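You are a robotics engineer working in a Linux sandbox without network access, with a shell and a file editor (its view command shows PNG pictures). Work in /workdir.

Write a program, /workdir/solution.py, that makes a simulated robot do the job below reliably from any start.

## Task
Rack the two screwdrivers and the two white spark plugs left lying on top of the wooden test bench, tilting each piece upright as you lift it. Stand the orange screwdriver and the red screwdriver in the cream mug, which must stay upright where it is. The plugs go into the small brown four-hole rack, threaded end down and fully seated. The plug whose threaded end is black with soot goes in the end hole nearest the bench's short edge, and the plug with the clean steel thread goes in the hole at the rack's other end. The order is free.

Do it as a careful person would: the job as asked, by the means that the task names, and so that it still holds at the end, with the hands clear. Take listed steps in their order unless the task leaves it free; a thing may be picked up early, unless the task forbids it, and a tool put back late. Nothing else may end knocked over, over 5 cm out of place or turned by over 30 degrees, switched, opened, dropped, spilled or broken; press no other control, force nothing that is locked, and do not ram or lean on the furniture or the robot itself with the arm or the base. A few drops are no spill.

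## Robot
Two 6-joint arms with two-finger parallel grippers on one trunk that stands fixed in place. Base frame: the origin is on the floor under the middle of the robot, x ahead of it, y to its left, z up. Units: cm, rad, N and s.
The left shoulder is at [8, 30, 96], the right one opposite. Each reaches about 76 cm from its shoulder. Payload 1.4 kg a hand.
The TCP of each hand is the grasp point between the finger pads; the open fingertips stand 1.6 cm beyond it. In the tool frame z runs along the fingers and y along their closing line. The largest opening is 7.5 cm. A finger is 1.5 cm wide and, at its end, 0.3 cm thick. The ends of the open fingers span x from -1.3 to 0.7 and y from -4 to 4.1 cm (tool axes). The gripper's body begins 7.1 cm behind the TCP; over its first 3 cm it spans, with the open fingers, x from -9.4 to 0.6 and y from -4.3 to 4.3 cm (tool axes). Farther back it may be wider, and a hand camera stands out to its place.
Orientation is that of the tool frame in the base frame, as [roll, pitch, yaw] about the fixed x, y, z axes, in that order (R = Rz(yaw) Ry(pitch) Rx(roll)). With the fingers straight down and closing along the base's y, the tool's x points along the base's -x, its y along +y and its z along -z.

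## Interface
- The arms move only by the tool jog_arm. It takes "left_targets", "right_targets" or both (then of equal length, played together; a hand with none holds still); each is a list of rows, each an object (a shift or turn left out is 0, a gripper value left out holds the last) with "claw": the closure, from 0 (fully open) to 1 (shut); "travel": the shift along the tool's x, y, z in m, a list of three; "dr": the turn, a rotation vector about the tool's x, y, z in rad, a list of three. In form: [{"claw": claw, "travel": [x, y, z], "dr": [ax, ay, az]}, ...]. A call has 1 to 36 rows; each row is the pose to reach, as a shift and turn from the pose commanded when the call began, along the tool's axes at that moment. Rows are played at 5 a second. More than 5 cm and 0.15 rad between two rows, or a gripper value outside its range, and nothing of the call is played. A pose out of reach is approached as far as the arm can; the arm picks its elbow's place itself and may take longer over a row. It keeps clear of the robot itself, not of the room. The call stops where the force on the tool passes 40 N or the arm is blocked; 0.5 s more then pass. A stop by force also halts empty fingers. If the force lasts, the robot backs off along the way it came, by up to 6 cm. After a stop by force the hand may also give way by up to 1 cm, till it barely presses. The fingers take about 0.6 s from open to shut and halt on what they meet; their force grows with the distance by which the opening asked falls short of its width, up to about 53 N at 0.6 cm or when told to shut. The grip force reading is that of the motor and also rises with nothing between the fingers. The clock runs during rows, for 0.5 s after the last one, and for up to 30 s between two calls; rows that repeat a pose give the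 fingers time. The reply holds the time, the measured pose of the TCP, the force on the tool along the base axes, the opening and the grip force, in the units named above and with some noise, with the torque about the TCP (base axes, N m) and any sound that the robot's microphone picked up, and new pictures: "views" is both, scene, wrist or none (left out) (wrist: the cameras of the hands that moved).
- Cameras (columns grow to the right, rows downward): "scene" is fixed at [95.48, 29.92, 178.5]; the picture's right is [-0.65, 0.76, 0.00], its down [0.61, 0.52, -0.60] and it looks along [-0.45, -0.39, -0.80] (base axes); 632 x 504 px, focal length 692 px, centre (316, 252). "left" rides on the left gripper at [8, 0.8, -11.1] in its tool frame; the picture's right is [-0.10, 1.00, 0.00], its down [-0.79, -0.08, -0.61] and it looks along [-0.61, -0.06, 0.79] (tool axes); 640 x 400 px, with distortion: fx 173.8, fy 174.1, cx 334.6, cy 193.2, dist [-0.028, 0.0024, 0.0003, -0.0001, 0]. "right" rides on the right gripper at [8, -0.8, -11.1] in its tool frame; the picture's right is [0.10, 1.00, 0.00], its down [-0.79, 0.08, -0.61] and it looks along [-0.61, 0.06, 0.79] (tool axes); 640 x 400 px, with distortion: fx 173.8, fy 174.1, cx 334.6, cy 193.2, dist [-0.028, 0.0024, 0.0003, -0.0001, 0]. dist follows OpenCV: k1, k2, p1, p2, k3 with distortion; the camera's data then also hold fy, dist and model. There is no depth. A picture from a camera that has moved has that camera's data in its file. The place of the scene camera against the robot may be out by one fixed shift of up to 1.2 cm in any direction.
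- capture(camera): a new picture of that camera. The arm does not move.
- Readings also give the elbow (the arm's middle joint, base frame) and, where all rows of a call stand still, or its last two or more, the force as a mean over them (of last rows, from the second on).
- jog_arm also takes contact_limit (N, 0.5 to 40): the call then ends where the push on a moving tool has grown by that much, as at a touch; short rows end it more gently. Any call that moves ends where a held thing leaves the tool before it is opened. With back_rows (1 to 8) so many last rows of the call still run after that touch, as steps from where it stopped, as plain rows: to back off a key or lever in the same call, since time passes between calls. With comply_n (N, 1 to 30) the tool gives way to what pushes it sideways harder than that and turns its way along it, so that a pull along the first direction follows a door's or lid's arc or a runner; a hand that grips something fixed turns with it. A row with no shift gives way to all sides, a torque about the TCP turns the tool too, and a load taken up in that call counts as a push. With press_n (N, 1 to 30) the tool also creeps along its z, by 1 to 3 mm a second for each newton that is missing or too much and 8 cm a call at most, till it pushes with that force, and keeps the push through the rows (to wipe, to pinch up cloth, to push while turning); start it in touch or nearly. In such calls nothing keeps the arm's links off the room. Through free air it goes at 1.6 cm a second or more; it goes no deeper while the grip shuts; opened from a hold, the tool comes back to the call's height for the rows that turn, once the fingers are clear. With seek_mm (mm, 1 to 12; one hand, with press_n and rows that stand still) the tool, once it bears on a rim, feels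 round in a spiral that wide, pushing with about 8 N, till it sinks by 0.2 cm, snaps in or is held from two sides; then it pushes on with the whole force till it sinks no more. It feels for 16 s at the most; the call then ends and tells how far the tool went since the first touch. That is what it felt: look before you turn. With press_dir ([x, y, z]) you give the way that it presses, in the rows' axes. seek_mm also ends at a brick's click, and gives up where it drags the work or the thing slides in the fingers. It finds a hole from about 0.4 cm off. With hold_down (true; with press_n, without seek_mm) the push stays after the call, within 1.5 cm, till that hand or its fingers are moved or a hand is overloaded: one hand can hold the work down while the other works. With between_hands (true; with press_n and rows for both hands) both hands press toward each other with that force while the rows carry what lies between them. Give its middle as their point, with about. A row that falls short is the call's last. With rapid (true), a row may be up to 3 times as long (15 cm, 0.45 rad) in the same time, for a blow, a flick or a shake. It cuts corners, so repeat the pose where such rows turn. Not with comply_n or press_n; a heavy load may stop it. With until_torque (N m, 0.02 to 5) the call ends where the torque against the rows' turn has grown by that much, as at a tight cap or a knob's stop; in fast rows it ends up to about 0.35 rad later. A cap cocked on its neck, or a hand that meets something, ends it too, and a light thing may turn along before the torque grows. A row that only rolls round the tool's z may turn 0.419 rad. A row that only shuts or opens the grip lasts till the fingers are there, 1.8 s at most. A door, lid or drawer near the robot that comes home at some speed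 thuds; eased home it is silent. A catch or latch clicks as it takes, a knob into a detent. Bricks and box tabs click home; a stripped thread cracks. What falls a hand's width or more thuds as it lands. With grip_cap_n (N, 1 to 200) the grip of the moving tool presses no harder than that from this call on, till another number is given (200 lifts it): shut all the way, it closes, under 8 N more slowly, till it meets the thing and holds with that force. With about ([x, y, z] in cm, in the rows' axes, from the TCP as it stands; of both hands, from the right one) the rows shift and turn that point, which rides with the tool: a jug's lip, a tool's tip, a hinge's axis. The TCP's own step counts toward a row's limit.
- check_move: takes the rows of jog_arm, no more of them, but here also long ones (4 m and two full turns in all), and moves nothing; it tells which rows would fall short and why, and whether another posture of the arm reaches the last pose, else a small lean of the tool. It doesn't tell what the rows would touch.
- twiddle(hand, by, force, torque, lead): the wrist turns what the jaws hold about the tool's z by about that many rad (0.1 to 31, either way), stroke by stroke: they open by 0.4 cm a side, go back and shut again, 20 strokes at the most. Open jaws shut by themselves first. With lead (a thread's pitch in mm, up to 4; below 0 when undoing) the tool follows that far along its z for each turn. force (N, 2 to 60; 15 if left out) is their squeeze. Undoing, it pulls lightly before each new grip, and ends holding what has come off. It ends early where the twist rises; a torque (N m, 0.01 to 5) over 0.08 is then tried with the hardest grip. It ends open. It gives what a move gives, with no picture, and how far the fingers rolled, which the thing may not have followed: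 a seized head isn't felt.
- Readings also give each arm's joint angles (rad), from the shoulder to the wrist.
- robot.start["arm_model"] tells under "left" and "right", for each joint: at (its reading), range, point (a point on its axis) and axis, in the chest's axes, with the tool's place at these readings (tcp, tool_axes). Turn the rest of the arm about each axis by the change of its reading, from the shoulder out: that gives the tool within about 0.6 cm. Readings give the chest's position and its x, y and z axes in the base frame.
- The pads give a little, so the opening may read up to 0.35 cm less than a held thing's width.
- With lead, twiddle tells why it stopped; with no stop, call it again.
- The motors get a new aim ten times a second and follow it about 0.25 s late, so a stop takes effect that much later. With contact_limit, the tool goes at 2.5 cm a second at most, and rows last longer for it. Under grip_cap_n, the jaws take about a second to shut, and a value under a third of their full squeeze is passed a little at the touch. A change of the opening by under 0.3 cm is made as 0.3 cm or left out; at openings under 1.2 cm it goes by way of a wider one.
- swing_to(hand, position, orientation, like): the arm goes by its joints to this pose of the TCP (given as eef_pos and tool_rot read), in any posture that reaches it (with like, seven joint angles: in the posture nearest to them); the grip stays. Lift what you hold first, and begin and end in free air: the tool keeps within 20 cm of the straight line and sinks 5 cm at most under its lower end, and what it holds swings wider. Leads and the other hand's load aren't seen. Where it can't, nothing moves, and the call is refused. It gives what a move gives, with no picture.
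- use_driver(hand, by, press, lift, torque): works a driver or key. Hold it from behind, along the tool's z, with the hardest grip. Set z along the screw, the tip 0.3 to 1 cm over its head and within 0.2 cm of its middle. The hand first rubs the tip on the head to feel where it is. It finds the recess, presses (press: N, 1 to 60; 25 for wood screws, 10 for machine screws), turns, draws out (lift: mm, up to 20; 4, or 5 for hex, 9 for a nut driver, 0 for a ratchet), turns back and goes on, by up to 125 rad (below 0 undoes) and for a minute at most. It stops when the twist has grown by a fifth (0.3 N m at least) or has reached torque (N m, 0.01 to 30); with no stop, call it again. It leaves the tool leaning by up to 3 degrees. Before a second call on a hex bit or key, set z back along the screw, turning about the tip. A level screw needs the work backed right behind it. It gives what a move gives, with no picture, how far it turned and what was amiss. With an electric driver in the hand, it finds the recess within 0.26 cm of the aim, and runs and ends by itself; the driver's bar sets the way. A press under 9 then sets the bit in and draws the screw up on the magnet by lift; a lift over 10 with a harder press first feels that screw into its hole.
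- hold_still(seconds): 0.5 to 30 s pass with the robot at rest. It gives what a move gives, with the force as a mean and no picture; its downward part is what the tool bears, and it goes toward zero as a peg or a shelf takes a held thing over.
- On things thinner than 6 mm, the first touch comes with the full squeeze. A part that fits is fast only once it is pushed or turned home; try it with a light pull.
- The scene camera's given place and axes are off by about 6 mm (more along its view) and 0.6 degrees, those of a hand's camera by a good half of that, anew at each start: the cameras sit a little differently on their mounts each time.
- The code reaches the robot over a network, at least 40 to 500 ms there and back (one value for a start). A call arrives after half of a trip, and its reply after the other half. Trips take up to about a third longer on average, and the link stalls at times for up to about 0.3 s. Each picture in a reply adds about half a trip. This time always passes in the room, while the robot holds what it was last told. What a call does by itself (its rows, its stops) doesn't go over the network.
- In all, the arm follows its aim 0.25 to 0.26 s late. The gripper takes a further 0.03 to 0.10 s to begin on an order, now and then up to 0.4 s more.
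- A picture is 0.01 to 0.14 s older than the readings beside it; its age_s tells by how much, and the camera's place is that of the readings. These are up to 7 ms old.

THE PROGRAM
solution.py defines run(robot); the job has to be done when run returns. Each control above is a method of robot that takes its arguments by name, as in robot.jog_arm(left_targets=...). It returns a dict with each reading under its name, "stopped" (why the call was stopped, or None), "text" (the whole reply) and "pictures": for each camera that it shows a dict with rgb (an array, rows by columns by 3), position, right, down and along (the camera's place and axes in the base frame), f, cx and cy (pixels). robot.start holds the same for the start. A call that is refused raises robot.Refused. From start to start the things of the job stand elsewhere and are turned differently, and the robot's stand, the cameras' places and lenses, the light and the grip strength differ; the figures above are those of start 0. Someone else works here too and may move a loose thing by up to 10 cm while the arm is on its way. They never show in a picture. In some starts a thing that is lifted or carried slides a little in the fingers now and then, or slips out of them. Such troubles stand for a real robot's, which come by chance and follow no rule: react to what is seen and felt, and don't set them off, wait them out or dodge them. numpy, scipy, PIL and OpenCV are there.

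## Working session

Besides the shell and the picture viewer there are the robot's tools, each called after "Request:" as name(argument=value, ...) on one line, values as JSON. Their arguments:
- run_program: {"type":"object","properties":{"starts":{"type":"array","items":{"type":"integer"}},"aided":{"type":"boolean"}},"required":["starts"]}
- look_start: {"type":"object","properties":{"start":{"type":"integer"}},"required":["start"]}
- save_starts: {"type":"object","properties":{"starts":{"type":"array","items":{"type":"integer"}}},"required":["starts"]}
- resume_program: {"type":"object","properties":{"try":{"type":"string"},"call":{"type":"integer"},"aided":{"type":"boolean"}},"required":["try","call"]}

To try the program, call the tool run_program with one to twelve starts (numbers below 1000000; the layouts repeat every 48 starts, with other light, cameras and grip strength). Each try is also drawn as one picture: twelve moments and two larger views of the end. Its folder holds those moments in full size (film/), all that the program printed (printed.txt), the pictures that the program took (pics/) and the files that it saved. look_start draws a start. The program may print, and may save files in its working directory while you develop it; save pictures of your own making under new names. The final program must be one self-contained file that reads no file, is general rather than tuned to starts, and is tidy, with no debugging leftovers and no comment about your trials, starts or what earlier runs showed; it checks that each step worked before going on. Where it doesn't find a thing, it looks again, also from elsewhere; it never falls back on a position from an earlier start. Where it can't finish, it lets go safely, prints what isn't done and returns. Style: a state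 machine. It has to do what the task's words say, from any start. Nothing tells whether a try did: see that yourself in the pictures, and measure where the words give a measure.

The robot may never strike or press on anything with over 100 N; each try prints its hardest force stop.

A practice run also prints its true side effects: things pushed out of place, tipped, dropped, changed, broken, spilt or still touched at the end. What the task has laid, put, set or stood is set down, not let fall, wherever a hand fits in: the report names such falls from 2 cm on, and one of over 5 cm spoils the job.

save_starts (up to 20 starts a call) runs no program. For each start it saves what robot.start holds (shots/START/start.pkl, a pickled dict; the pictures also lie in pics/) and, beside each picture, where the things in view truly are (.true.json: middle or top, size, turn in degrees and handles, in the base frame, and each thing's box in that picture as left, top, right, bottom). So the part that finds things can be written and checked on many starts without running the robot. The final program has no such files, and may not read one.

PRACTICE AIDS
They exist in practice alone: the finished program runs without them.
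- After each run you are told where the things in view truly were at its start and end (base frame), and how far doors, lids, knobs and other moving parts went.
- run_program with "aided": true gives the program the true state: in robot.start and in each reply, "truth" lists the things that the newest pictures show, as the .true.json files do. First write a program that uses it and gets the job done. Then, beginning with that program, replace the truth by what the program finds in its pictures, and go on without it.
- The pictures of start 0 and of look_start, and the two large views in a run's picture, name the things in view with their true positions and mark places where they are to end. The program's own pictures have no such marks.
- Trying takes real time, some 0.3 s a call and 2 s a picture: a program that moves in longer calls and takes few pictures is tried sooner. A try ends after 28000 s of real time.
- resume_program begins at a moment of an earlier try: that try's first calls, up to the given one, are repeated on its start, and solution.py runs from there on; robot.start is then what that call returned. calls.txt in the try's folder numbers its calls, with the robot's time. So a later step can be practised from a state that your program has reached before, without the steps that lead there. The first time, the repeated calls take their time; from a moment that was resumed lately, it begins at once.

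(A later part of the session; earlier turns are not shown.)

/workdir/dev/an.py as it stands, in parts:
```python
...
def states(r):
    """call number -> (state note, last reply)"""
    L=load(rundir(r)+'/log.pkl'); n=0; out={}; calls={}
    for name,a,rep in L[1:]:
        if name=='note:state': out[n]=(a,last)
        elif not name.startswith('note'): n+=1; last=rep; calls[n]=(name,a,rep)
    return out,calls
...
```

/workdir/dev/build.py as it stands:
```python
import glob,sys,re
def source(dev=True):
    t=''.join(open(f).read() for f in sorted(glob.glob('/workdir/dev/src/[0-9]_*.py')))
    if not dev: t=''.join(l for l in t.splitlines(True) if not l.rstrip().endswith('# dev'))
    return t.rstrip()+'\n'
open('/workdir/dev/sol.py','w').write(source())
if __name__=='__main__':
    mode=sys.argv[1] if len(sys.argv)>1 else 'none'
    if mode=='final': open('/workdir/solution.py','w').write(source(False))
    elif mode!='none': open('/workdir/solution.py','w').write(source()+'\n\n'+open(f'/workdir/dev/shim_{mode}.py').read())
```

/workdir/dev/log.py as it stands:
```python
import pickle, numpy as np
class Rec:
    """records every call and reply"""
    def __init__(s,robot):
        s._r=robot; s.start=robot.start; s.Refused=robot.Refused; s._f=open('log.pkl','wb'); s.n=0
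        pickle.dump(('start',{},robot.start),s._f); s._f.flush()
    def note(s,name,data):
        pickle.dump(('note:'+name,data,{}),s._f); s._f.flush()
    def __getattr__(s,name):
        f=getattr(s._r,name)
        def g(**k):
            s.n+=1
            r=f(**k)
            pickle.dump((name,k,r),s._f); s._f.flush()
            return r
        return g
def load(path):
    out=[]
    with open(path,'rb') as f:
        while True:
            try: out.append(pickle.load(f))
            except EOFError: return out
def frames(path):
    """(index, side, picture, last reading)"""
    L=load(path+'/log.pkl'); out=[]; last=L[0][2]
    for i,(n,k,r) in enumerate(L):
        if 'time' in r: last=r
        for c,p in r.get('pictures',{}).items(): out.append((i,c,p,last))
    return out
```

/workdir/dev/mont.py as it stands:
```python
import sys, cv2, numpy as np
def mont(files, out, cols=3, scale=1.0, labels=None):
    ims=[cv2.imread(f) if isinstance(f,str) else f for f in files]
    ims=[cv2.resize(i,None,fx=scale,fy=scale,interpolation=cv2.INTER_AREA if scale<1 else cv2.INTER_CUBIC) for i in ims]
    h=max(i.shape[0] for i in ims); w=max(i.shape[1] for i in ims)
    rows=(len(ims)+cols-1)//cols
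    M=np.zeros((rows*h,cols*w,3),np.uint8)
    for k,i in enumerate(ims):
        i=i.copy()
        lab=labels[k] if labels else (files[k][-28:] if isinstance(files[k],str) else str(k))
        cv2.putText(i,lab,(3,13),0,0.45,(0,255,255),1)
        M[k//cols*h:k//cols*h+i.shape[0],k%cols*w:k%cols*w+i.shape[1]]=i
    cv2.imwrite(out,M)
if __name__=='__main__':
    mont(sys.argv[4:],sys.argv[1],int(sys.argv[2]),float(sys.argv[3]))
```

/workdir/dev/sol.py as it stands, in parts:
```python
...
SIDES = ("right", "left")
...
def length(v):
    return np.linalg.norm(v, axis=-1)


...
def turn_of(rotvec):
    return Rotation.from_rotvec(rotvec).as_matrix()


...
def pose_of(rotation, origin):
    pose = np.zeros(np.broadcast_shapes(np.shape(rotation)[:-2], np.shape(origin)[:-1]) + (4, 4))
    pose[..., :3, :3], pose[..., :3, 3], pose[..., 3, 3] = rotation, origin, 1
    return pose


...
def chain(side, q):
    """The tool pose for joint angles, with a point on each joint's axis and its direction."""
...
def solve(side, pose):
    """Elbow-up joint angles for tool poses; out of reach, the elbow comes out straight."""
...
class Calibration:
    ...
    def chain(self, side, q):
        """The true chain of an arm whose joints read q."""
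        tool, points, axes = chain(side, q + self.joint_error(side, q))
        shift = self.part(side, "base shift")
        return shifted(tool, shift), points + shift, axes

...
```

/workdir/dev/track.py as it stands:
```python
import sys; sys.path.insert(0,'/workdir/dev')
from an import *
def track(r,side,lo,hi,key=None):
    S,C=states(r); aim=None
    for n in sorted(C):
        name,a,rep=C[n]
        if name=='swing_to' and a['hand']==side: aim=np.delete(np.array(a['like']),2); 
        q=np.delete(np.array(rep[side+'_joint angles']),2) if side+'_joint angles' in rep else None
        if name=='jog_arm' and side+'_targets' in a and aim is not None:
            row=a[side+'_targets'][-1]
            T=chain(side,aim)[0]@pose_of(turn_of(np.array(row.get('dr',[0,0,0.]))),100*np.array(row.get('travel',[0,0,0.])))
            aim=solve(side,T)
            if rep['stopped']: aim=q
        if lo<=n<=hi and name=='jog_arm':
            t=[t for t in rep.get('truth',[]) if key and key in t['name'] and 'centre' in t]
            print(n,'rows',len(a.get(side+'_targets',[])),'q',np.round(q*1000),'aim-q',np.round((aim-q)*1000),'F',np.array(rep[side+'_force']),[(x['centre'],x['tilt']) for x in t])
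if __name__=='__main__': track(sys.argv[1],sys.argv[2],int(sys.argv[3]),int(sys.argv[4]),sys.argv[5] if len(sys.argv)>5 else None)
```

Request:
run_program(starts=[13,15,20,21,22,23,24,25], aided=true)

```text
start 13: the program ran to its end; ended at 645 s after 269 calls; force stops 0; side effects: none; picture: runs/013_start13/film.png
truly, at the start (base frame, cm): spare spark plug middle [62.0, -1.0, 87.0], turned 1.0 degrees; fourth plug rack hole top [69.5, 17.0, 87.2], turned 0.0 degrees; short screwdriver middle [54.6, -6.5, 87.3], turned 88.0 degrees; mug middle [73.9, 4.9, 90.7], turned 100.0 degrees; short screwdriver middle [58.7, -18.0, 87.3], turned 147.0 degrees; fouled spark plug middle [50.0, 0.9, 87.0], turned 0.0 degrees; first plug rack hole top [54.5, 17.0, 87.2], turned 0.0 degrees; plug tester blast button middle [56.0, 37.2, 91.2], slid to -0.0 (shut 0.0, open 0.5); plug tester power switch middle [64.0, 35.9, 90.0], turned to -0.0 degrees (shut 0.0, open 50.0); plug tester spark button middle [72.0, 37.2, 91.2], slid to -0.0 (shut 0.0, open 0.5); hitch ball middle [77.0, 28.0, 91.4], turned 0.0 degrees
truly, at the end (base frame, cm): spare spark plug middle [69.5, 16.9, 91.3], turned 61.0 degrees; fourth plug rack hole top [69.5, 17.0, 87.2], turned 0.0 degrees; short screwdriver middle [74.2, 1.9, 94.2], turned 121.0 degrees; mug middle [73.9, 4.9, 90.7], turned 100.0 degrees; short screwdriver middle [75.2, 4.8, 95.2], turned 60.0 degrees; fouled spark plug middle [54.6, 17.2, 91.3], turned 137.0 degrees; first plug rack hole top [54.5, 17.0, 87.2], turned 0.0 degrees; plug tester blast button middle [56.0, 37.2, 91.2], slid to -0.0 (shut 0.0, open 0.5); plug tester power switch middle [64.0, 35.9, 90.0], turned to -0.0 degrees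 (shut 0.0, open 50.0)
truly, parts that move: plug tester blast button slides from 0 (shut) to 5 (open) mm: -0 at the start, -0 to -0 on the way, -0 at the end; plug tester power switch turns from 0 (shut) to 50 (open) degrees: -0 at the start, -0 to -0 on the way, -0 at the end; plug tester spark button slides from 0 (shut) to 5 (open) mm: -0 at the start, -0 to -0 on the way, -0 at the end; test bench spark plug drawer slides from 0 (shut) to 359 (open) mm: 0 at the start, 0 to 0 on the way, 0 at the end; test bench lamp drawer slides from 0 (shut) to 359 (open) mm: 0 at the start, 0 to 0 on the way, 0 at the end; lamp tester circuit dial turns from 0 (shut) to 135 (open) degrees: 0 at the start, 0 to 0 on the way, 0 at the end; lamp tester power switch turns from 0 (shut) to 50 (open) degrees: -0 at the start, -0 to -0 on the way, -0 at the end
grip was interrupted: stopped in row 6 (right hand): the held thing left the tool; the commanded pose is now the measured one
the sooty plug has shifted in the fingers
lower was interrupted: stopped in row 4 (right hand): the held thing left the tool; the commanded pose is now the measured one
All four pieces are in place.

start 15: the program ran to its end; ended at 565 s after 226 calls; force stops 0; side effects: none; picture: runs/013_start15/film.png
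truly, at the start (base frame, cm): spare spark plug middle [57.0, -1.0, 87.0], turned 1.0 degrees; fourth plug rack hole top [64.5, 17.0, 87.2], turned 0.0 degrees; short screwdriver middle [49.6, -6.5, 87.3], turned 88.0 degrees; mug middle [67.1, 7.1, 90.7], turned 69.0 degrees; short screwdriver middle [60.9, -18.2, 87.3], turned -61.0 degrees; fouled spark plug middle [45.0, 0.9, 87.0], turned 0.0 degrees; first plug rack hole top [49.5, 17.0, 87.2], turned 0.0 degrees; plug tester blast button middle [51.0, 37.2, 91.2], slid to -0.0 (shut 0.0, open 0.5); plug tester power switch middle [59.0, 35.9, 90.0], turned to -0.0 degrees (shut 0.0, open 50.0); plug tester spark button middle [67.0, 37.2, 91.2], slid to -0.0 (shut 0.0, open 0.5); hitch ball middle [72.0, 28.0, 91.4], turned 0.0 degrees; test bench spark plug drawer middle [70.0, -3.7, 73.8], slid to 0.0 (shut 0.0, open 35.9)
truly, at the end (base frame, cm): spare spark plug middle [64.5, 17.3, 91.3], turned 107.0 degrees; fourth plug rack hole top [64.5, 17.0, 87.2], turned 0.0 degrees; short screwdriver middle [67.3, 4.5, 94.2], turned 100.0 degrees; mug middle [67.1, 7.1, 90.7], turned 69.0 degrees; short screwdriver middle [65.4, 6.9, 94.7], turned 98.0 degrees; fouled spark plug middle [49.6, 17.2, 91.3], turned 100.0 degrees; first plug rack hole top [49.5, 17.0, 87.2], turned 0.0 degrees; plug tester blast button middle [51.0, 37.2, 91.2], slid to -0.0 (shut 0.0, open 0.5); plug tester power switch middle [59.0, 35.9, 90.0], turned to -0.0 degrees (shut 0.0, open 50.0); plug tester spark button middle [67.0, 37.2, 91.2], slid to -0.0 (shut 0.0, open 0.5)
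truly, parts that move: plug tester blast button slides from 0 (shut) to 5 (open) mm: -0 at the start, -0 to -0 on the way, -0 at the end; plug tester power switch turns from 0 (shut) to 50 (open) degrees: -0 at the start, -0 to -0 on the way, -0 at the end; plug tester spark button slides from 0 (shut) to 5 (open) mm: -0 at the start, -0 to -0 on the way, -0 at the end; test bench spark plug drawer slides from 0 (shut) to 359 (open) mm: 0 at the start, 0 to 0 on the way, 0 at the end; test bench lamp drawer slides from 0 (shut) to 359 (open) mm: 0 at the start, 0 to 0 on the way, 0 at the end; lamp tester circuit dial turns from 0 (shut) to 135 (open) degrees: 0 at the start, 0 to 0 on the way, 0 at the end; lamp tester power switch turns from 0 (shut) to 50 (open) degrees: -0 at the start, -0 to -0 on the way, -0 at the end
All four pieces are in place.

start 20: the program ran to its end; ended at 568 s after 219 calls; force stops 0; side effects: none; picture: runs/013_start20/film.png
truly, at the start (base frame, cm): spare spark plug middle [62.0, -6.1, 87.0], turned 0.0 degrees; fourth plug rack hole top [69.5, 12.0, 87.2], turned 0.0 degrees; short screwdriver middle [55.4, -4.4, 87.3], turned 9.0 degrees; mug middle [77.9, -8.6, 90.7], turned -16.0 degrees; short screwdriver middle [61.3, -23.5, 87.3], turned 40.0 degrees; fouled spark plug middle [50.0, -4.1, 87.0], turned 0.0 degrees; first plug rack hole top [54.5, 12.0, 87.2], turned 0.0 degrees; plug tester power switch middle [64.0, 30.9, 90.0], turned to -0.0 degrees (shut 0.0, open 50.0); plug tester spark button middle [72.0, 32.2, 91.2], slid to -0.0 (shut 0.0, open 0.5); hitch ball middle [77.0, 23.0, 91.4], turned 0.0 degrees
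truly, at the end (base frame, cm): spare spark plug middle [69.7, 12.0, 91.3], turned 45.0 degrees; fourth plug rack hole top [69.5, 12.0, 87.2], turned 0.0 degrees; short screwdriver middle [76.7, -9.2, 94.2], turned 31.0 degrees; mug middle [77.9, -8.6, 90.7], turned -15.0 degrees; short screwdriver middle [75.5, -6.2, 95.1], turned 115.0 degrees; fouled spark plug middle [54.7, 12.2, 91.3], turned -178.0 degrees; first plug rack hole top [54.5, 12.0, 87.2], turned 0.0 degrees
truly, parts that move: plug tester power switch turns from 0 (shut) to 50 (open) degrees: -0 at the start, -0 to -0 on the way, -0 at the end; plug tester spark button slides from 0 (shut) to 5 (open) mm: -0 at the start, -0 to -0 on the way, -0 at the end; plug tester blast button slides from 0 (shut) to 5 (open) mm: -0 at the start, -0 to -0 on the way, -0 at the end; test bench spark plug drawer slides from 0 (shut) to 359 (open) mm: 0 at the start, 0 to 0 on the way, 0 at the end; test bench lamp drawer slides from 0 (shut) to 359 (open) mm: 0 at the start, 0 to 0 on the way, 0 at the end; lamp tester power switch turns from 0 (shut) to 50 (open) degrees: -0 at the start, -0 to -0 on the way, -0 at the end; lamp tester circuit dial turns from 0 (shut) to 135 (open) degrees: 0 at the start, 0 to 0 on the way, 0 at the end
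the orange screwdriver has shifted in the fingers
grip was interrupted: stopped in row 6 (right hand): the held thing left the tool; the commanded pose is now the measured one
All four pieces are in place.

start 21: the program ran to its end; ended at 501 s after 207 calls; force stops 0; side effects: none; picture: runs/013_start21/film.png
truly, at the start (base frame, cm): spare spark plug middle [57.0, -6.0, 87.0], turned 1.0 degrees; fourth plug rack hole top [64.5, 12.0, 87.2], turned 0.0 degrees; short screwdriver middle [49.6, -11.5, 87.3], turned 88.0 degrees; mug middle [68.4, -19.8, 90.7], turned -96.0 degrees; short screwdriver middle [53.2, -24.3, 87.3], turned 152.0 degrees; fouled spark plug middle [45.0, -4.1, 87.0], turned 0.0 degrees; first plug rack hole top [49.5, 12.0, 87.2], turned 0.0 degrees; plug tester power switch middle [59.0, 30.9, 90.0], turned to -0.0 degrees (shut 0.0, open 50.0); plug tester spark button middle [67.0, 32.2, 91.2], slid to -0.0 (shut 0.0, open 0.5); hitch ball middle [72.0, 23.0, 91.4], turned 0.0 degrees; test bench lamp drawer middle [70.0, -8.7, 63.3], slid to 0.0 (shut 0.0, open 35.9)
truly, at the end (base frame, cm): spare spark plug middle [64.8, 12.0, 91.3], turned 113.0 degrees; fourth plug rack hole top [64.5, 12.0, 87.2], turned 0.0 degrees; short screwdriver middle [66.9, -17.4, 94.6], turned 134.0 degrees; mug middle [68.4, -19.6, 90.7], turned -98.0 degrees; short screwdriver middle [69.9, -17.7, 94.2], turned 110.0 degrees; fouled spark plug middle [49.6, 12.2, 91.3], turned 93.0 degrees; first plug rack hole top [49.5, 12.0, 87.2], turned 0.0 degrees; plug tester blast button middle [51.0, 32.2, 91.2], slid to -0.0 (shut 0.0, open 0.5); plug tester power switch middle [59.0, 30.9, 90.0], turned to -0.0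 degrees (shut 0.0, open 50.0); plug tester spark button middle [67.0, 32.2, 91.2], slid to -0.0 (shut 0.0, open 0.5)
truly, parts that move: plug tester power switch turns from 0 (shut) to 50 (open) degrees: -0 at the start, -0 to -0 on the way, -0 at the end; plug tester spark button slides from 0 (shut) to 5 (open) mm: -0 at the start, -0 to -0 on the way, -0 at the end; test bench lamp drawer slides from 0 (shut) to 359 (open) mm: 0 at the start, 0 to 0 on the way, 0 at the end; plug tester blast button slides from 0 (shut) to 5 (open) mm: -0 at the start, -0 to -0 on the way, -0 at the end; test bench spark plug drawer slides from 0 (shut) to 359 (open) mm: 0 at the start, 0 to 0 on the way, 0 at the end; lamp tester power switch turns from 0 (shut) to 50 (open) degrees: -0 at the start, -0 to -0 on the way, -0 at the end; lamp tester circuit dial turns from 0 (shut) to 135 (open) degrees: 0 at the start, 0 to 0 on the way, 0 at the end
grip was interrupted: stopped in row 6 (left hand): the held thing left the tool; the commanded pose is now the measured one
All four pieces are in place.

start 22: the program ran to its end; ended at 590 s after 249 calls; force stops 0; side effects: none; picture: runs/013_start22/film.png
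truly, at the start (base frame, cm): spare spark plug middle [57.0, -6.1, 87.0], turned 0.0 degrees; fourth plug rack hole top [64.5, 12.0, 87.2], turned 0.0 degrees; short screwdriver middle [46.6, -13.7, 87.3], turned 89.0 degrees; mug middle [76.4, -11.2, 90.7], turned -61.0 degrees; short screwdriver middle [55.5, -22.5, 87.3], turned -115.0 degrees; fouled spark plug middle [45.0, -4.1, 87.0], turned 0.0 degrees; first plug rack hole top [49.5, 12.0, 87.2], turned 0.0 degrees; plug tester power switch middle [59.0, 30.9, 90.0], turned to -0.0 degrees (shut 0.0, open 50.0); plug tester spark button middle [67.0, 32.2, 91.2], slid to -0.0 (shut 0.0, open 0.5); hitch ball middle [72.0, 23.0, 91.4], turned 0.0 degrees; test bench lamp drawer middle [70.0, -8.7, 63.3], slid to 0.0 (shut 0.0, open 35.9)
truly, at the end (base frame, cm): spare spark plug middle [64.7, 12.2, 91.3], turned -6.0 degrees; fourth plug rack hole top [64.5, 12.0, 87.2], turned 0.0 degrees; short screwdriver middle [75.4, -8.4, 94.2], turned 139.0 degrees; mug middle [76.4, -11.2, 90.7], turned -61.0 degrees; short screwdriver middle [75.9, -11.6, 95.2], turned 89.0 degrees; fouled spark plug middle [49.7, 12.1, 91.3], turned 30.0 degrees; first plug rack hole top [49.5, 12.0, 87.2], turned 0.0 degrees; plug tester blast button middle [51.0, 32.2, 91.2], slid to -0.0 (shut 0.0, open 0.5); plug tester power switch middle [59.0, 30.9, 90.0], turned to -0.0 degrees (shut 0.0, open 50.0); plug tester spark button middle [67.0, 32.2, 91.2], slid to -0.0 (shut 0.0, open 0.5)
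truly, parts that move: plug tester power switch turns from 0 (shut) to 50 (open) degrees: -0 at the start, -0 to -0 on the way, -0 at the end; plug tester spark button slides from 0 (shut) to 5 (open) mm: -0 at the start, -0 to -0 on the way, -0 at the end; test bench lamp drawer slides from 0 (shut) to 359 (open) mm: 0 at the start, 0 to 0 on the way, 0 at the end; plug tester blast button slides from 0 (shut) to 5 (open) mm: -0 at the start, -0 to -0 on the way, -0 at the end; lamp tester power switch turns from 0 (shut) to 50 (open) degrees: -0 at the start, -0 to -0 on the way, -0 at the end; lamp tester circuit dial turns from 0 (shut) to 135 (open) degrees: 0 at the start, 0 to 0 on the way, 0 at the end
carry was interrupted: stopped in row 19 (right hand): the held thing left the tool; the commanded pose is now the measured one
grip was interrupted: stopped in row 6 (right hand): the held thing left the tool; the commanded pose is now the measured one
All four pieces are in place.

start 23: the program ran to its end; ended at 558 s after 317 calls; force stops 77, the hardest at 40 N; side effects: none; picture: runs/013_start23/film.png
truly, at the start (base frame, cm): spare spark plug middle [57.0, -11.0, 87.0], turned 1.0 degrees; fourth plug rack hole top [64.5, 7.0, 87.2], turned 0.0 degrees; short screwdriver middle [49.6, -16.5, 87.3], turned 88.0 degrees; mug middle [80.3, -8.4, 90.7], turned 70.0 degrees; short screwdriver middle [57.2, -27.8, 87.3], turned -148.0 degrees; fouled spark plug middle [45.0, -9.1, 87.0], turned 0.0 degrees; first plug rack hole top [49.5, 7.0, 87.2], turned 0.0 degrees; plug tester blast button middle [51.0, 27.2, 91.2], slid to -0.0 (shut 0.0, open 0.5); plug tester power switch middle [59.0, 25.9, 90.0], turned to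 -0.0 degrees (shut 0.0, open 50.0); plug tester spark button middle [67.0, 27.2, 91.2], slid to -0.0 (shut 0.0, open 0.5); test bench spark plug drawer middle [70.0, -13.7, 73.8], slid to 0.0 (shut 0.0, open 35.9); test bench lamp drawer middle [70.0, -13.7, 63.3], slid to 0.0 (shut 0.0, open 35.9); hitch ball middle [72.0, 18.0, 91.4], turned 0.0 degrees
truly, at the end (base frame, cm): spare spark plug middle [64.6, 7.3, 91.3], turned 105.0 degrees; fourth plug rack hole top [64.5, 7.0, 87.2], turned 0.0 degrees; short screwdriver middle [79.7, -8.5, 94.4], turned 85.0 degrees; mug middle [80.3, -8.4, 90.7], turned 71.0 degrees; short screwdriver middle [78.6, -11.1, 94.2], turned 153.0 degrees; fouled spark plug middle [49.6, 7.1, 91.3], turned 90.0 degrees; first plug rack hole top [49.5, 7.0, 87.2], turned 0.0 degrees; plug tester blast button middle [51.0, 27.2, 91.2], slid to -0.0 (shut 0.0, open 0.5); plug tester power switch middle [59.0, 25.9, 90.0], turned to -0.0 degrees (shut 0.0, open 50.0); plug tester spark button middle [67.0, 27.2, 91.2], slid to -0.0 (shut 0.0, open 0.5)
truly, parts that move: plug tester blast button slides from 0 (shut) to 5 (open) mm: -0 at the start, -0 to -0 on the way, -0 at the end; plug tester power switch turns from 0 (shut) to 50 (open) degrees: -0 at the start, -0 to -0 on the way, -0 at the end; plug tester spark button slides from 0 (shut) to 5 (open) mm: -0 at the start, -0 to -0 on the way, -0 at the end; test bench spark plug drawer slides from 0 (shut) to 359 (open) mm: 0 at the start, 0 to 0 on the way, 0 at the end; test bench lamp drawer slides from 0 (shut) to 359 (open) mm: 0 at the start, 0 to 0 on the way, 0 at the end; lamp tester power switch turns from 0 (shut) to 50 (open) degrees: -0 at the start, -0 to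 -0 on the way, -0 at the end; lamp tester circuit dial turns from 0 (shut) to 135 (open) degrees: 0 at the start, 0 to 0 on the way, 0 at the end
red one
recover was interrupted: stopped in row 6 (right hand): the force on the tool passed its limit at 40 N (the readings are from after the stop); the commanded pose is now the measured one
recover was interrupted: stopped in row 6 (right hand): the force on the tool passed its limit at 40 N (the readings are from after the stop); the commanded pose is now the measured one
recover was interrupted: stopped in row 4 (right hand): the force on the tool passed its limit at 40 N (the readings are from after the stop); the commanded pose is now the measured one
recover was interrupted: stopped in row 1 (right hand): the force on the tool passed its limit at 40 N (the readings are from after the stop); the commanded pose is now the measured one
recover was interrupted: stopped in row 5 (right hand): the force on the tool passed its limit at 40 N (the readings are from after the stop); the commanded pose is now the measured one
recover was interrupted: stopped in row 4 (right hand): the force on the tool passed its limit at 40 N (the readings are from after the stop); the commanded pose is now the measured one
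recover was interrupted: stopped in row 5 (right hand): the force on the tool passed its limit at 40 N (the readings are from after the stop); the commanded pose is now the measured one
recover was interrupted: stopped in row 1 (right hand): the force on the tool passed its limit at 40 N (the readings are from after the stop); the commanded pose is now the measured one
recover was interrupted: stopped in row 5 (right hand): the force on the tool passed its limit at 40 N (the readings are from after the stop); the commanded pose is now the measured one
recover was interrupted: stopped in row 5 (right hand): the force on the tool passed its limit at 40 N (the readings are from after the stop); the commanded pose is now the measured one
recover was interrupted: stopped in row 6 (right hand): the force on the tool passed its limit at 40 N (the readings are from after the stop); the commanded pose is now the measured one
recover was interrupted: stopped in row 5 (right hand): the force on the tool passed its limit at 40 N (the readings are from after the stop); the commanded pose is now the measured one
recover was interrupted: stopped in row 6 (right hand): the force on the tool passed its limit at 40 N (the readings are from after the stop); the commanded pose is now the measured one
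the orange screwdriver stopped 0.8 cm short
All four pieces are in place.

start 24: the program ran to its end; ended at 445 s after 189 calls; force stops 0; side effects: none; picture: runs/013_start24/film.png
truly, at the start (base frame, cm): spare spark plug middle [57.0, -6.0, 87.0], turned 1.0 degrees; fourth plug rack hole top [64.5, 12.0, 87.2], turned 0.0 degrees; short screwdriver middle [49.6, -11.5, 87.3], turned 88.0 degrees; mug middle [68.5, 1.1, 90.7], turned 176.0 degrees; short screwdriver middle [53.9, -21.9, 87.3], turned 135.0 degrees; fouled spark plug middle [45.0, -4.1, 87.0], turned 0.0 degrees; first plug rack hole top [49.5, 12.0, 87.2], turned 0.0 degrees; plug tester power switch middle [59.0, 30.9, 90.0], turned to -0.0 degrees (shut 0.0, open 50.0); plug tester spark button middle [67.0, 32.2, 91.2], slid to -0.0 (shut 0.0, open 0.5); hitch ball middle [72.0, 23.0, 91.4], turned 0.0 degrees; test bench lamp drawer middle [70.0, -8.7, 63.3], slid to 0.0 (shut 0.0, open 35.9)
truly, at the end (base frame, cm): spare spark plug middle [64.5, 12.3, 91.3], turned 114.0 degrees; fourth plug rack hole top [64.5, 12.0, 87.2], turned 0.0 degrees; short screwdriver middle [69.3, -0.4, 94.9], turned 44.0 degrees; mug middle [68.8, 1.1, 90.7], turned 177.0 degrees; short screwdriver middle [71.8, 0.9, 94.2], turned 130.0 degrees; fouled spark plug middle [49.6, 12.1, 91.3], turned 95.0 degrees; first plug rack hole top [49.5, 12.0, 87.2], turned 0.0 degrees; plug tester blast button middle [51.0, 32.2, 91.2], slid to -0.0 (shut 0.0, open 0.5); plug tester power switch middle [59.0, 30.9, 90.0], turned to -0.0 degrees (shut 0.0, open 50.0); plug tester spark button middle [67.0, 32.2, 91.2], slid to -0.0 (shut 0.0, open 0.5)
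truly, parts that move: plug tester power switch turns from 0 (shut) to 50 (open) degrees: -0 at the start, -0 to -0 on the way, -0 at the end; plug tester spark button slides from 0 (shut) to 5 (open) mm: -0 at the start, -0 to -0 on the way, -0 at the end; test bench lamp drawer slides from 0 (shut) to 359 (open) mm: 0 at the start, 0 to 0 on the way, 0 at the end; plug tester blast button slides from 0 (shut) to 5 (open) mm: -0 at the start, -0 to -0 on the way, -0 at the end; lamp tester power switch turns from 0 (shut) to 50 (open) degrees: -0 at the start, -0 to -0 on the way, -0 at the end; lamp tester circuit dial turns from 0 (shut) to 135 (open) degrees: 0 at the start, 0 to 0 on the way, 0 at the end
the orange screwdriver has shifted in the fingers
All four pieces are in place.

start 25: the program ran to its end; ended at 384 s after 175 calls; force stops 0; side effects: none; picture: runs/013_start25/film.png
truly, at the start (base frame, cm): spare spark plug middle [57.0, -11.0, 87.0], turned 1.0 degrees; fourth plug rack hole top [64.5, 7.0, 87.2], turned 0.0 degrees; short screwdriver middle [49.6, -16.5, 87.3], turned 88.0 degrees; mug middle [78.5, -13.1, 90.7], turned -94.0 degrees; short screwdriver middle [55.6, -28.5, 87.3], turned -168.0 degrees; fouled spark plug middle [45.0, -9.1, 87.0], turned 0.0 degrees; first plug rack hole top [49.5, 7.0, 87.2], turned 0.0 degrees; plug tester blast button middle [51.0, 27.2, 91.2], slid to -0.0 (shut 0.0, open 0.5); plug tester power switch middle [59.0, 25.9, 90.0], turned to -0.0 degrees (shut 0.0, open 50.0); plug tester spark button middle [67.0, 27.2, 91.2], slid to -0.0 (shut 0.0, open 0.5); test bench spark plug drawer middle [70.0, -13.7, 73.8], slid to 0.0 (shut 0.0, open 35.9); test bench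 lamp drawer middle [70.0, -13.7, 63.3], slid to 0.0 (shut 0.0, open 35.9); hitch ball middle [72.0, 18.0, 91.4], turned 0.0 degrees
truly, at the end (base frame, cm): spare spark plug middle [64.5, 7.1, 91.3], turned 112.0 degrees; fourth plug rack hole top [64.5, 7.0, 87.2], turned 0.0 degrees; short screwdriver middle [78.1, -13.0, 94.8], turned 106.0 degrees; mug middle [78.5, -13.1, 90.7], turned -94.0 degrees; short screwdriver middle [78.2, -10.1, 94.2], turned 99.0 degrees; fouled spark plug middle [49.7, 7.0, 91.3], turned 78.0 degrees; first plug rack hole top [49.5, 7.0, 87.2], turned 0.0 degrees; plug tester blast button middle [51.0, 27.2, 91.2], slid to -0.0 (shut 0.0, open 0.5); plug tester power switch middle [59.0, 25.9, 90.0], turned to -0.0 degrees (shut 0.0, open 50.0); plug tester spark button middle [67.0, 27.2, 91.2], slid to -0.0 (shut 0.0, open 0.5)
truly, parts that move: plug tester blast button slides from 0 (shut) to 5 (open) mm: -0 at the start, -0 to -0 on the way, -0 at the end; plug tester power switch turns from 0 (shut) to 50 (open) degrees: -0 at the start, -0 to -0 on the way, -0 at the end; plug tester spark button slides from 0 (shut) to 5 (open) mm: -0 at the start, -0 to -0 on the way, -0 at the end; test bench spark plug drawer slides from 0 (shut) to 359 (open) mm: 0 at the start, 0 to 0 on the way, 0 at the end; test bench lamp drawer slides from 0 (shut) to 359 (open) mm: 0 at the start, 0 to 0 on the way, 0 at the end; lamp tester power switch turns from 0 (shut) to 50 (open) degrees: -0 at the start, -0 to -0 on the way, -0 at the end; lamp tester circuit dial turns from 0 (shut) to 135 (open) degrees: 0 at the start, 0 to 0 on the way, 0 at the end
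All four pieces are in place.
```

```bash
cd /workdir/dev; head -c 1200 ../runs/013_start23/printed.txt; echo; grep -E "^[0-9]+ (grasp|width|setdown|short|STATE)" ../runs/013_start23/notes.txt | awk '{k=$2 $3; if(k!=l) print; l=k}' | head -40; python - <<'EOF'
from an import *
S,C=states('013_start23')
st=[n for n in C if C[n][2].get('stopped')]; print(st[0],st[-1],len(st))
for n in list(range(st[0]-4,st[0]+6))+list(range(st[-1]-2,st[-1]+3)):
    name,a,rep=C[n]; print(n,name,len(a.get('right_targets',[])),np.delete(rep['right_joint angles'],2),'F',np.array(rep['right_force']),'T',np.array(rep['right_wrist_torque']),np.array(rep['right_eef_pos']),rep['right_grip_width'],bool(rep['stopped']))
EOF
```

```text
grip was interrupted: stopped in row 1 (right hand): the force on the tool passed its limit at 40 N (the readings are from after the stop); the commanded pose is now the measured one
recover was interrupted: stopped in row 4 (right hand): the force on the tool passed its limit at 40 N (the readings are from after the stop); the commanded pose is now the measured one
recover was interrupted: stopped in row 1 (right hand): the force on the tool passed its limit at 40 N (the readings are from after the stop); the commanded pose is now the measured one
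recover was interrupted: stopped in row 3 (right hand): the force on the tool passed its limit at 40 N (the readings are from after the stop); the commanded pose is now the measured one
recover was interrupted: stopped in row 3 (right hand): the force on the tool passed its limit at 40 N (the readings are from after the stop); the commanded pose is now the measured one
recover was interrupted: stopped in row 3 (right hand): the force on the tool passed its limit at 40 N (the readings are from after the stop); the commanded pose is now the measured one
recover was interrupted: stopped in row 3 (right hand): the force on the tool passed it
0 STATE clear None right
3 STATE survey None right
28 STATE look None right
29 STATE choose None right
29 grasp red screwdriver right 1.38 [ 1.    0.   -0.03] [-0.48  0.   13.24] 5.20
29 STATE approach red screwdriver right
34 STATE grip red screwdriver right
36 width 2.92
38 STATE carry red screwdriver right
38 setdown True 0.91 [78.6  -7.47 87.3 ] [-0.   -0.42  0.91]
40 STATE align red screwdriver right
47 STATE lower red screwdriver right
50 short [-0.04 -0.18 -0.12]
50 STATE release red screwdriver right
54 STATE look red screwdriver right
57 STATE choose red screwdriver right
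57 grasp orange screwdriver right 8.19 [0.98 0.14 0.14] [-0.87 -0.12 13.06] 5.20
57 STATE approach orange screwdriver right
60 STATE look orange screwdriver right
63 STATE choose orange screwdriver right
63 grasp orange screwdriver right 8.70 [0.98 0.14 0.14] [-0.87 -0.12 13.06] 5.20
63 STATE approach orange screwdriver right
68 STATE grip orange screwdriver right
70 STATE recover orange screwdriver right
219 STATE look orange screwdriver right
222 STATE choose orange screwdriver right
222 grasp orange screwdriver right 10.06 [0.98 0.14 0.14] [-0.87 -0.12 13.06] 5.20
222 STATE approach orange screwdriver right
227 STATE grip orange screwdriver right
231 width 2.85
233 STATE carry orange screwdriver right
233 setdown True 6.57 [ 78.86 -10.75  87.3 ] [-0.08  0.28  0.96]
234 STATE align orange screwdriver right
238 STATE lower orange screwdriver right
243 short [ 0.41 -0.15  0.75]
244 STATE align orange screwdriver right
245 STATE lower orange screwdriver right
250 short [ 0.24  0.08 -0.26]
250 STATE release orange screwdriver right
254 STATE look orange screwdriver right
70 217 77
66 jog_arm 1 [0.2  0.92 0.51 1.34 1.45 0.29] F [-12.4  -2.3  -5.3] T [-0.01 -0.37  0.  ] [ 55.43 -16.75  97.98] 5.2 False
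67 jog_arm 5 [0.19 1.03 0.49 1.32 1.44 0.29] F [-8.7 -0.7 -3.8] T [ 0.06 -0.58 -0.04] [ 56.16 -16.95  92.83] 5.2 False
68 jog_arm 1 [0.19 1.03 0.49 1.32 1.44 0.29] F [-8.9 -0.4 -3.8] T [ 0.11 -0.62 -0.02] [ 56.16 -16.95  92.83] 5.2 False
69 jog_arm 3 [0.19 1.05 0.44 1.27 1.45 0.3 ] F [-14.8  -3.   -8.1] T [ 0.25 -1.18  0.01] [ 58.05 -16.54  93.45] 5.2 False
70 jog_arm 9 [0.19 1.08 0.47 1.26 1.45 0.3 ] F [ 8.1  2.2 -0.5] T [-0.01 -0.03  0.05] [ 57.76 -16.48  90.91] 5.2 True
71 jog_arm 3 [0.19 1.08 0.46 1.27 1.45 0.3 ] F [10.2  1.9  1.3] T [-0.05  0.06  0.03] [ 57.56 -16.52  91.04] 5.2 False
72 jog_arm 9 [0.2  1.14 0.42 1.29 1.47 0.27] F [-27.7  -4.8  -2.5] T [-0.34  0.09 -0.1 ] [ 57.52 -16.78  89.44] 5.17 True
73 jog_arm 3 [0.2  1.11 0.48 1.27 1.47 0.27] F [-31.9  -5.3  -9.8] T [-0.05 -0.1  -0.02] [ 57.13 -16.81  88.98] 5.2 True
74 jog_arm 3 [0.2  1.11 0.48 1.27 1.46 0.27] F [-27.2  -5.3  -8.5] T [ 0.   -0.16 -0.01] [ 57.13 -16.81  89.01] 5.2 False
75 jog_arm 9 [0.19 1.12 0.47 1.28 1.46 0.27] F [-12.2  -2.   -1.9] T [-0.14  0.   -0.04] [ 56.97 -16.96  88.63] 5.2 True
215 jog_arm 9 [ 0.75  1.28  0.43  1.32  2.52 -0.63] F [-13.7 -15.1  -1.4] T [0.55 0.17 0.  ] [53.14 -6.31 90.74] 5.17 True
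216 jog_arm 3 [ 0.75  1.28  0.43  1.32  2.52 -0.63] F [-12.8 -15.4  -1.7] T [ 0.43  0.12 -0.07] [53.11 -6.34 90.75] 5.17 False
217 jog_arm 8 [ 0.77  1.28  0.44  1.32  2.53 -0.65] F [5.9 7.6 1.1] T [0.31 0.28 0.09] [52.63 -5.71 91.01] 5.2 True
218 jog_arm 3 [ 0.77  1.27  0.43  1.32  2.53 -0.65] F [7.1 6.2 0.7] T [0.33 0.28 0.08] [52.83 -5.52 91.71] 5.17 False
219 jog_arm 8 [ 0.82  1.26  0.31  1.44  2.56 -0.62] F [-2.3 -4.8 -5.7] T [ 0.42 -0.31 -0.02] [51.23 -3.85 95.41] 5.2 False
```

```bash
cd /workdir/dev; awk '$1>=57 && $1<=69' ../runs/013_start23/notes.txt | cut -c1-230; python - <<'EOF'
from an import *
from track import track
track('013_start23','right',66,80)
S,C=states('013_start23')
for n in (69,70,72,75):
    name,a,rep=C[n]; prev=C[n-1][2]; R=Rotation.from_euler('xyz',prev['right_tool_rot']).as_matrix()
    print(n,[ (R@np.array(r['travel'])*100).round(1).tolist() for r in a['right_targets']]); print(rep['text'][:300])
EOF
```

```text
57 mug [78.59 -9.78 95.5 ] [0.79 0.88]
57 1 [[[40.10 -16.10 87.30] 1.75] [[63.70 -16.80 87.30] 0.65] [[63.70 -16.80 87.30] 0.65]]
57 0 [[[77.80 -7.50 87.00] 0.84] [[79.10 -6.90 87.00] 0.84] [[81.50 -8.70 87.10] 0.50] [[111.20 13.20 87.30] 0.44] [[111.20 13.20 87.30] 0.44]]
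57 2 [[[55.80 -6.60 87.00] 1.39] [[43.80 -4.80 87.00] 1.46] [[55.70 -14.80 87.00] 0.89] [[44.20 -14.70 87.00] 0.57]]
57 shades [-1.17 -0.40]
57 cpu 37.19 [[ora [ 40.1 -16.1  87.3] False] [red [77.8 -7.5 87. ] True] [cle [55.8 -6.6 87. ] False] [soo [43.8 -4.8 87. ] False]]
57 STATE choose red screwdriver right
57 grasp orange screwdriver right 8.19 [0.98 0.14 0.14] [-0.87 -0.12 13.06] 5.20
57 STATE approach orange screwdriver right
60 bench False [0.15 4.70] [-0.09  0.18  0.07] [ 0.11 -0.04  0.11]
60 mug [78.59 -9.74 95.5 ] [0.81 0.17 0.91]
60 1 [[[40.00 -16.10 87.30] 0.64] [[44.80 -15.40 87.30] 0.50] [[42.30 -16.20 87.30] 0.51] [[42.40 -15.20 87.30] 0.59]]
60 cpu 39.94 [[ora None False] [red [77.8 -7.5 87. ] True] [cle [55.8 -6.6 87. ] False] [soo [43.8 -4.8 87. ] False]]
60 STATE look orange screwdriver right
63 mug [78.59 -9.75 95.5 ] [0.80 0.91]
63 1 [[[40.10 -16.10 87.30] 1.61] [[63.70 -17.00 87.30] 0.68] [[63.80 -16.60 87.30] 0.62] [[63.70 -16.80 87.30] 0.63] [[40.10 -16.00 87.30] 1.60]]
63 0 [[[78.10 -7.10 87.20] 0.87] [[81.50 -8.80 87.00] 0.50] [[111.00 13.80 87.30] 0.47] [[111.00 13.80 87.30] 0.47] [[111.00 12.10 87.30] 0.49]]
63 2 [[[55.80 -6.60 87.00] 1.39] [[43.80 -4.80 87.00] 1.45] [[55.90 -14.80 87.00] 0.88] [[44.30 -14.60 87.00] 0.57]]
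63 shades [-1.17 -0.40]
63 cpu 41.08 [[ora [ 40.1 -16.1  87.3] False] [red [78.1 -7.1 87.2] True] [cle [55.8 -6.6 87. ] False] [soo [43.8 -4.8 87. ] False]]
63 STATE choose orange screwdriver right
63 grasp orange screwdriver right 8.70 [0.98 0.14 0.14] [-0.87 -0.12 13.06] 5.20
63 STATE approach orange screwdriver right
66 bench False [0.14 4.54] [-0.09  0.18  0.07] [ 0.11 -0.04  0.11]
66 mug [78.59 -9.75 95.5 ] [0.85 0.22 0.91]
66 1 [[[40.10 -16.10 87.30] 0.88] [[61.60 -17.10 87.30] 0.44] [[63.80 -17.10 87.30] 0.47] [[42.00 -16.20 87.30] 0.53] [[42.00 -16.20 87.30] 0.53] [[66.30 -16.50 87.30] 0.41]]
66 cpu 43.33 [[ora [ 40.1 -16.1  87.3] False] [red [78.1 -7.1 87.2] True] [cle [55.8 -6.6 87. ] False] [soo [43.8 -4.8 87. ] False]]
68 bench True [0.68 19.96] [0.24 0.1  0.2 ] [-0.48 -0.1  -0.37]
68 mug [78.59 -9.75 95.5 ] [0.85 0.15 0.91]
68 1 [[[40.10 -16.10 87.30] 1.23] [[63.70 -16.80 87.30] 0.53] [[63.70 -16.80 87.30] 0.57] [[40.00 -16.10 87.30] 1.07] [[63.70 -16.80 87.30] 0.53] [[40.00 -16.10 87.30] 1.02] [[63.80 -16.80 87.30] 0.53] [[63.70 -16.80 87.30] 0.58]]
68 cpu 45.15 [[ora [ 40.1 -16.1  87.3] False] [red [78.1 -7.1 87.2] True] [cle [55.8 -6.6 87. ] False] [soo [43.8 -4.8 87. ] False]]
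68 STATE grip orange screwdriver right
66 rows 1 q [ 197.  916.  506. 1342. 1445.  291.] aim-q [ -1.  15. -14.  56.  -8.   5.] F [-12.4  -2.3  -5.3] []
67 rows 5 q [ 190. 1031.  489. 1325. 1443.  291.] aim-q [-4. 10. -6. 87. -2.  1.] F [-8.7 -0.7 -3.8] []
68 rows 1 q [ 190. 1031.  489. 1325. 1443.  291.] aim-q [-4. 10. -6. 87. -2.  1.] F [-8.9 -0.4 -3.8] []
69 rows 3 q [ 192. 1049.  443. 1274. 1449.  297.] aim-q [  1.  46. -87. 213.   5.   3.] F [-14.8  -3.   -8.1] []
70 rows 9 q [ 194. 1082.  473. 1257. 1447.  297.] aim-q [0. 0. 0. 0. 0. 0.] F [ 8.1  2.2 -0.5] []
71 rows 3 q [ 194. 1084.  464. 1272. 1449.  297.] aim-q [  0.  -2.   9. -15.  -2.   0.] F [10.2  1.9  1.3] []
72 rows 9 q [ 197. 1136.  421. 1295. 1466.  269.] aim-q [0. 0. 0. 0. 0. 0.] F [-27.7  -4.8  -2.5] []
73 rows 3 q [ 197. 1112.  485. 1269. 1466.  272.] aim-q [0. 0. 0. 0. 0. 0.] F [-31.9  -5.3  -9.8] []
74 rows 3 q [ 197. 1112.  485. 1269. 1464.  272.] aim-q [ 0. -0.  0. -0.  2.  0.] F [-27.2  -5.3  -8.5] []
75 rows 9 q [ 194. 1124.  475. 1283. 1464.  272.] aim-q [0. 0. 0. 0. 0. 0.] F [-12.2  -2.   -1.9] []
76 rows 3 q [ 194. 1134.  440. 1292. 1464.  272.] aim-q [  0. -10.  35.  -9.   0.   0.] F [9.1 2.7 2.1] []
77 rows 9 q [ 199. 1117.  461. 1274. 1468.  260.] aim-q [0. 0. 0. 0. 0. 0.] F [-5.1 -1.8 -1.4] []
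78 rows 3 q [ 199. 1126.  454. 1283. 1470.  260.] aim-q [ 0. -9.  7. -9. -2.  0.] F [-2.1 -0.3  0.6] []
79 rows 9 q [ 202. 1119.  471. 1276. 1480.  251.] aim-q [0. 0. 0. 0. 0. 0.] F [-14.8  -3.6  -2.1] []
80 rows 3 q [ 202. 1119.  471. 1276. 1480.  251.] aim-q [ 0. -0.  0. -0.  0.  0.] F [-18.   -3.6  -3.6] []
69 [[1.3, 0.4, -0.0], [-0.0, 0.2, 0.4], [-0.0, 0.2, 0.4]]
time: 175.4
left_eef_pos: [27.86, 40.54, 105.42]
left_tool_rot: [3.142, 0.45, -2.691]
left_force: [0.5, 0.1, 0.6]
left_wrist_torque: [0.02, 0.06, -0.02]
left_grip_width: 7.5
left_grip_force: 0.0
left_joint angles: [-0.45, -0.316, 0.0, 1.81, 1.199, 1.571, 0.0]
left_elbow: [0.39, 27.3, 121.09]
right_e
70 [[1.8, 0.4, 0.8], [3.5, 0.8, 1.8], [3.1, 0.9, 1.0], [2.7, 0.9, 0.1], [2.4, 1.0, -0.7], [2.0, 1.0, -1.5], [1.6, 1.1, -2.4], [1.2, 1.1, -3.2], [1.2, 1.1, -3.2]]
time: 176.2
left_eef_pos: [27.86, 40.53, 105.41]
left_tool_rot: [-3.141, 0.449, -2.691]
left_force: [0.1, -0.7, 0.1]
left_wrist_torque: [-0.02, 0.02, 0.03]
left_grip_width: 7.5
left_grip_force: 0.0
left_joint angles: [-0.45, -0.316, 0.0, 1.81, 1.199, 1.571, 0.0]
left_elbow: [0.39, 27.3, 121.09]
righ
72 [[-0.6, -0.1, -0.7], [-1.5, -0.3, -0.4], [-2.5, -0.5, -0.1], [-2.4, -0.7, 1.5], [-3.0, -0.9, 2.8], [-2.7, -0.9, 2.8], [-2.6, -1.0, 4.2], [-2.6, -1.1, 5.5], [-2.6, -1.1, 5.5]]
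time: 178.9
left_eef_pos: [27.86, 40.54, 105.41]
left_tool_rot: [3.141, 0.45, -2.691]
left_force: [0.3, 0.1, 0.6]
left_wrist_torque: [-0.01, 0.01, 0.0]
left_grip_width: 7.5
left_grip_force: 0.1
left_joint angles: [-0.45, -0.316, 0.0, 1.81, 1.199, 1.571, 0.0]
left_elbow: [0.39, 27.3, 121.09]
right_ee
75 [[-0.4, -0.2, -0.8], [-0.7, -0.4, 0.7], [-0.7, -0.2, 0.7], [-1.6, -0.4, 1.0], [-2.5, -0.6, 1.4], [-2.2, -0.8, 2.9], [-2.1, -0.9, 4.3], [-2.0, -1.0, 5.6], [-2.0, -1.0, 5.6]]
time: 181.8
left_eef_pos: [27.86, 40.54, 105.41]
left_tool_rot: [3.141, 0.45, -2.691]
left_force: [0.0, -0.5, -0.1]
left_wrist_torque: [0.0, -0.01, 0.04]
left_grip_width: 7.5
left_grip_force: 0.1
left_joint angles: [-0.45, -0.316, 0.0, 1.81, 1.199, 1.571, 0.0]
left_elbow: [0.39, 27.3, 121.09]
right_
```

```bash
cd /workdir/dev; cat > t_elbow.py <<'EOF'
from an import *
rows=[]
for r in sorted(os.listdir('/workdir/runs')):
    if r[:3]<'007': continue
    S,C=states(r)
    for side in SIDES:
        T=None
        for n in sorted(C):
            name,a,rep=C[n]
            if side+'_joint angles' not in rep: continue
            q=np.delete(np.array(rep[side+'_joint angles']),2)
            if name=='swing_to' and a['hand']==side: T=chain(side,np.delete(np.array(a['like']),2))[0]
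            if name=='jog_arm' and side+'_targets' in a and T is not None:
                row=a[side+'_targets'][-1]
                T=T@pose_of(turn_of(np.array(row.get('dr',[0,0,0.]))),100*np.array(row.get('travel',[0,0,0.])))
                if rep['stopped']: T=chain(side,q)[0]; continue
                if len(a[side+'_targets'])<3 or 'claw' in row: continue
                aim=solve(side,T); M=chain(side,q)[0]
                rows.append((r,n,aim[2],q[2],(aim-q)[1:4].sum(),length(T[:3,3]-M[:3,3]),length(np.array(rep[side+'_force'])),aim[1:4].sum()))
pickle.dump(rows,open('elbow.pkl','wb'))
A=np.array([r[2:] for r in rows if not(r[0]=='013_start23' and 70<r[1]<220)])
for lo,hi in zip([0,.45,.5,.55,.6,.65,.7,.8,1,1.5],[.45,.5,.55,.6,.65,.7,.8,1,1.5,3]):
    a=A[(A[:,0]>lo)&(A[:,0]<=hi)]
    if len(a): print(lo,hi,len(a),'pitch err',np.percentile(a[:,2]*1000,[0,10,50,90,100]).round(),'pos',np.percentile(a[:,3],[50,100]),'F',np.percentile(a[:,4],[50,90,100]).round())
for r in rows:
    if r[2]<0.56 and not(r[0]=='013_start23' and 70<r[1]<220): print(r[:2],np.array(r[2:]).round(3))
EOF
python t_elbow.py | head -70
```

```text
Traceback (most recent call last):
  File "/workdir/dev/t_elbow.py", line 5, in <module>
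    S,C=states(r)
        ~~~~~~^^^
  File "/workdir/dev/an.py", line 11, in states
    L=load(rundir(r)+'/log.pkl'); n=0; out={}; calls={}
  File "/workdir/dev/log.py", line 19, in load
    with open(path,'rb') as f:
         ~~~~^^^^^^^^^^^
FileNotFoundError: [Errno 2] No such file or directory: '/workdir/runs/008_start2/log.pkl'
```

```bash
cd /workdir/dev; sed -i "s/if r\[:3\]<'007': continue/if r[:3]<'009': continue/" t_elbow.py; python t_elbow.py | head -60
```

```text
0 0.45 5 pitch err [-61. -41.  -1. 117. 172.] pos [1.96 3.92] F [ 5. 12. 17.]
0.45 0.5 8 pitch err [-29. -18.  13.  65.  91.] pos [0.9  2.07] F [10. 14. 14.]
0.5 0.55 13 pitch err [-29. -25. -10.   8.  14.] pos [0.37 1.32] F [ 8. 10. 14.]
0.55 0.6 49 pitch err [-50. -38. -12.   8.  21.] pos [0.49 2.43] F [ 7. 14. 19.]
0.6 0.65 24 pitch err [-39. -24.   1.  16.  19.] pos [0.52 1.8 ] F [ 6. 11. 11.]
0.65 0.7 54 pitch err [-57. -40.  -8.   9.  21.] pos [0.51 2.88] F [ 7. 11. 16.]
0.7 0.8 191 pitch err [-68. -38. -16.  12.  95.] pos [0.6 3.8] F [ 6. 12. 18.]
0.8 1 1035 pitch err [-64. -34.  -8.   9.  84.] pos [0.51 3.23] F [ 5.  9. 19.]
1 1.5 1495 pitch err [-50. -23.  -2.  14.  89.] pos [0.56 3.64] F [ 4.  7. 14.]
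1.5 3 669 pitch err [-46. -19.   1.  12.  49.] pos [0.37 4.98] F [ 3.  5. 21.]
('009_start10', 31) [0.54 0.53 0.   0.31 7.79 2.85]
('009_start10', 33) [0.55 0.56 0.01 0.43 6.99 2.95]
('009_start10', 38) [ 0.54  0.58 -0.    0.31  4.5   2.95]
('009_start8', 395) [0.53 0.59 0.01 0.16 7.71 2.98]
('011_start11', 129) [ 0.46  0.42  0.01  0.51 10.72  2.69]
('011_start12', 106) [ 0.55  0.61 -0.01  0.64  5.08  2.56]
('011_start12', 108) [ 0.56  0.58  0.01  0.11 12.3   2.65]
('011_start16', 31) [0.5  0.52 0.01 0.37 8.29 2.84]
('011_start16', 33) [0.48 0.48 0.01 0.58 7.59 2.94]
('011_start16', 38) [0.49 0.5  0.   0.06 9.72 2.94]
('011_start18', 31) [ 0.54  0.56  0.01  0.37 13.87  2.83]
('013_start22', 141) [ 0.51  0.54 -0.02  0.91  2.53  2.66]
('013_start23', 59) [ 0.49  0.5   0.06  1.38 14.43  2.82]
('013_start23', 65) [ 0.49  0.51  0.05  1.28 14.01  2.82]
('013_start23', 67) [0.48 0.49 0.09 2.07 9.52 2.94]
('013_start23', 69) [ 0.36  0.44  0.17  3.92 17.14  2.94]
('013_start25', 114) [ 0.54  0.56 -0.01  0.34  5.12  1.96]
('013_start25', 115) [ 0.54  0.51 -0.02  0.45  8.53  2.03]
('013_start25', 117) [ 0.51  0.54 -0.01  0.39 10.68  2.06]
('013_start25', 118) [ 0.5   0.5  -0.01  0.25  3.21  2.08]
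('013_start25', 119) [ 0.52  0.53 -0.03  1.32  2.38  2.06]
('013_start25', 120) [ 0.51  0.48 -0.03  0.8   8.31  2.08]
('013_start25', 122) [ 0.49  0.48 -0.03  1.08  7.31  2.06]
('013_start25', 123) [ 0.49  0.53 -0.01  0.71  9.45  2.07]
('013_start25', 125) [ 0.28  0.28 -0.06  2.76  4.75  1.99]
('013_start25', 126) [0.28 0.28 0.03 1.96 4.61 1.97]
('013_start25', 127) [ 0.28  0.28 -0.01  1.23  3.91  2.01]
('013_start25', 128) [ 0.29  0.3  -0.    0.17  4.1   2.  ]
```

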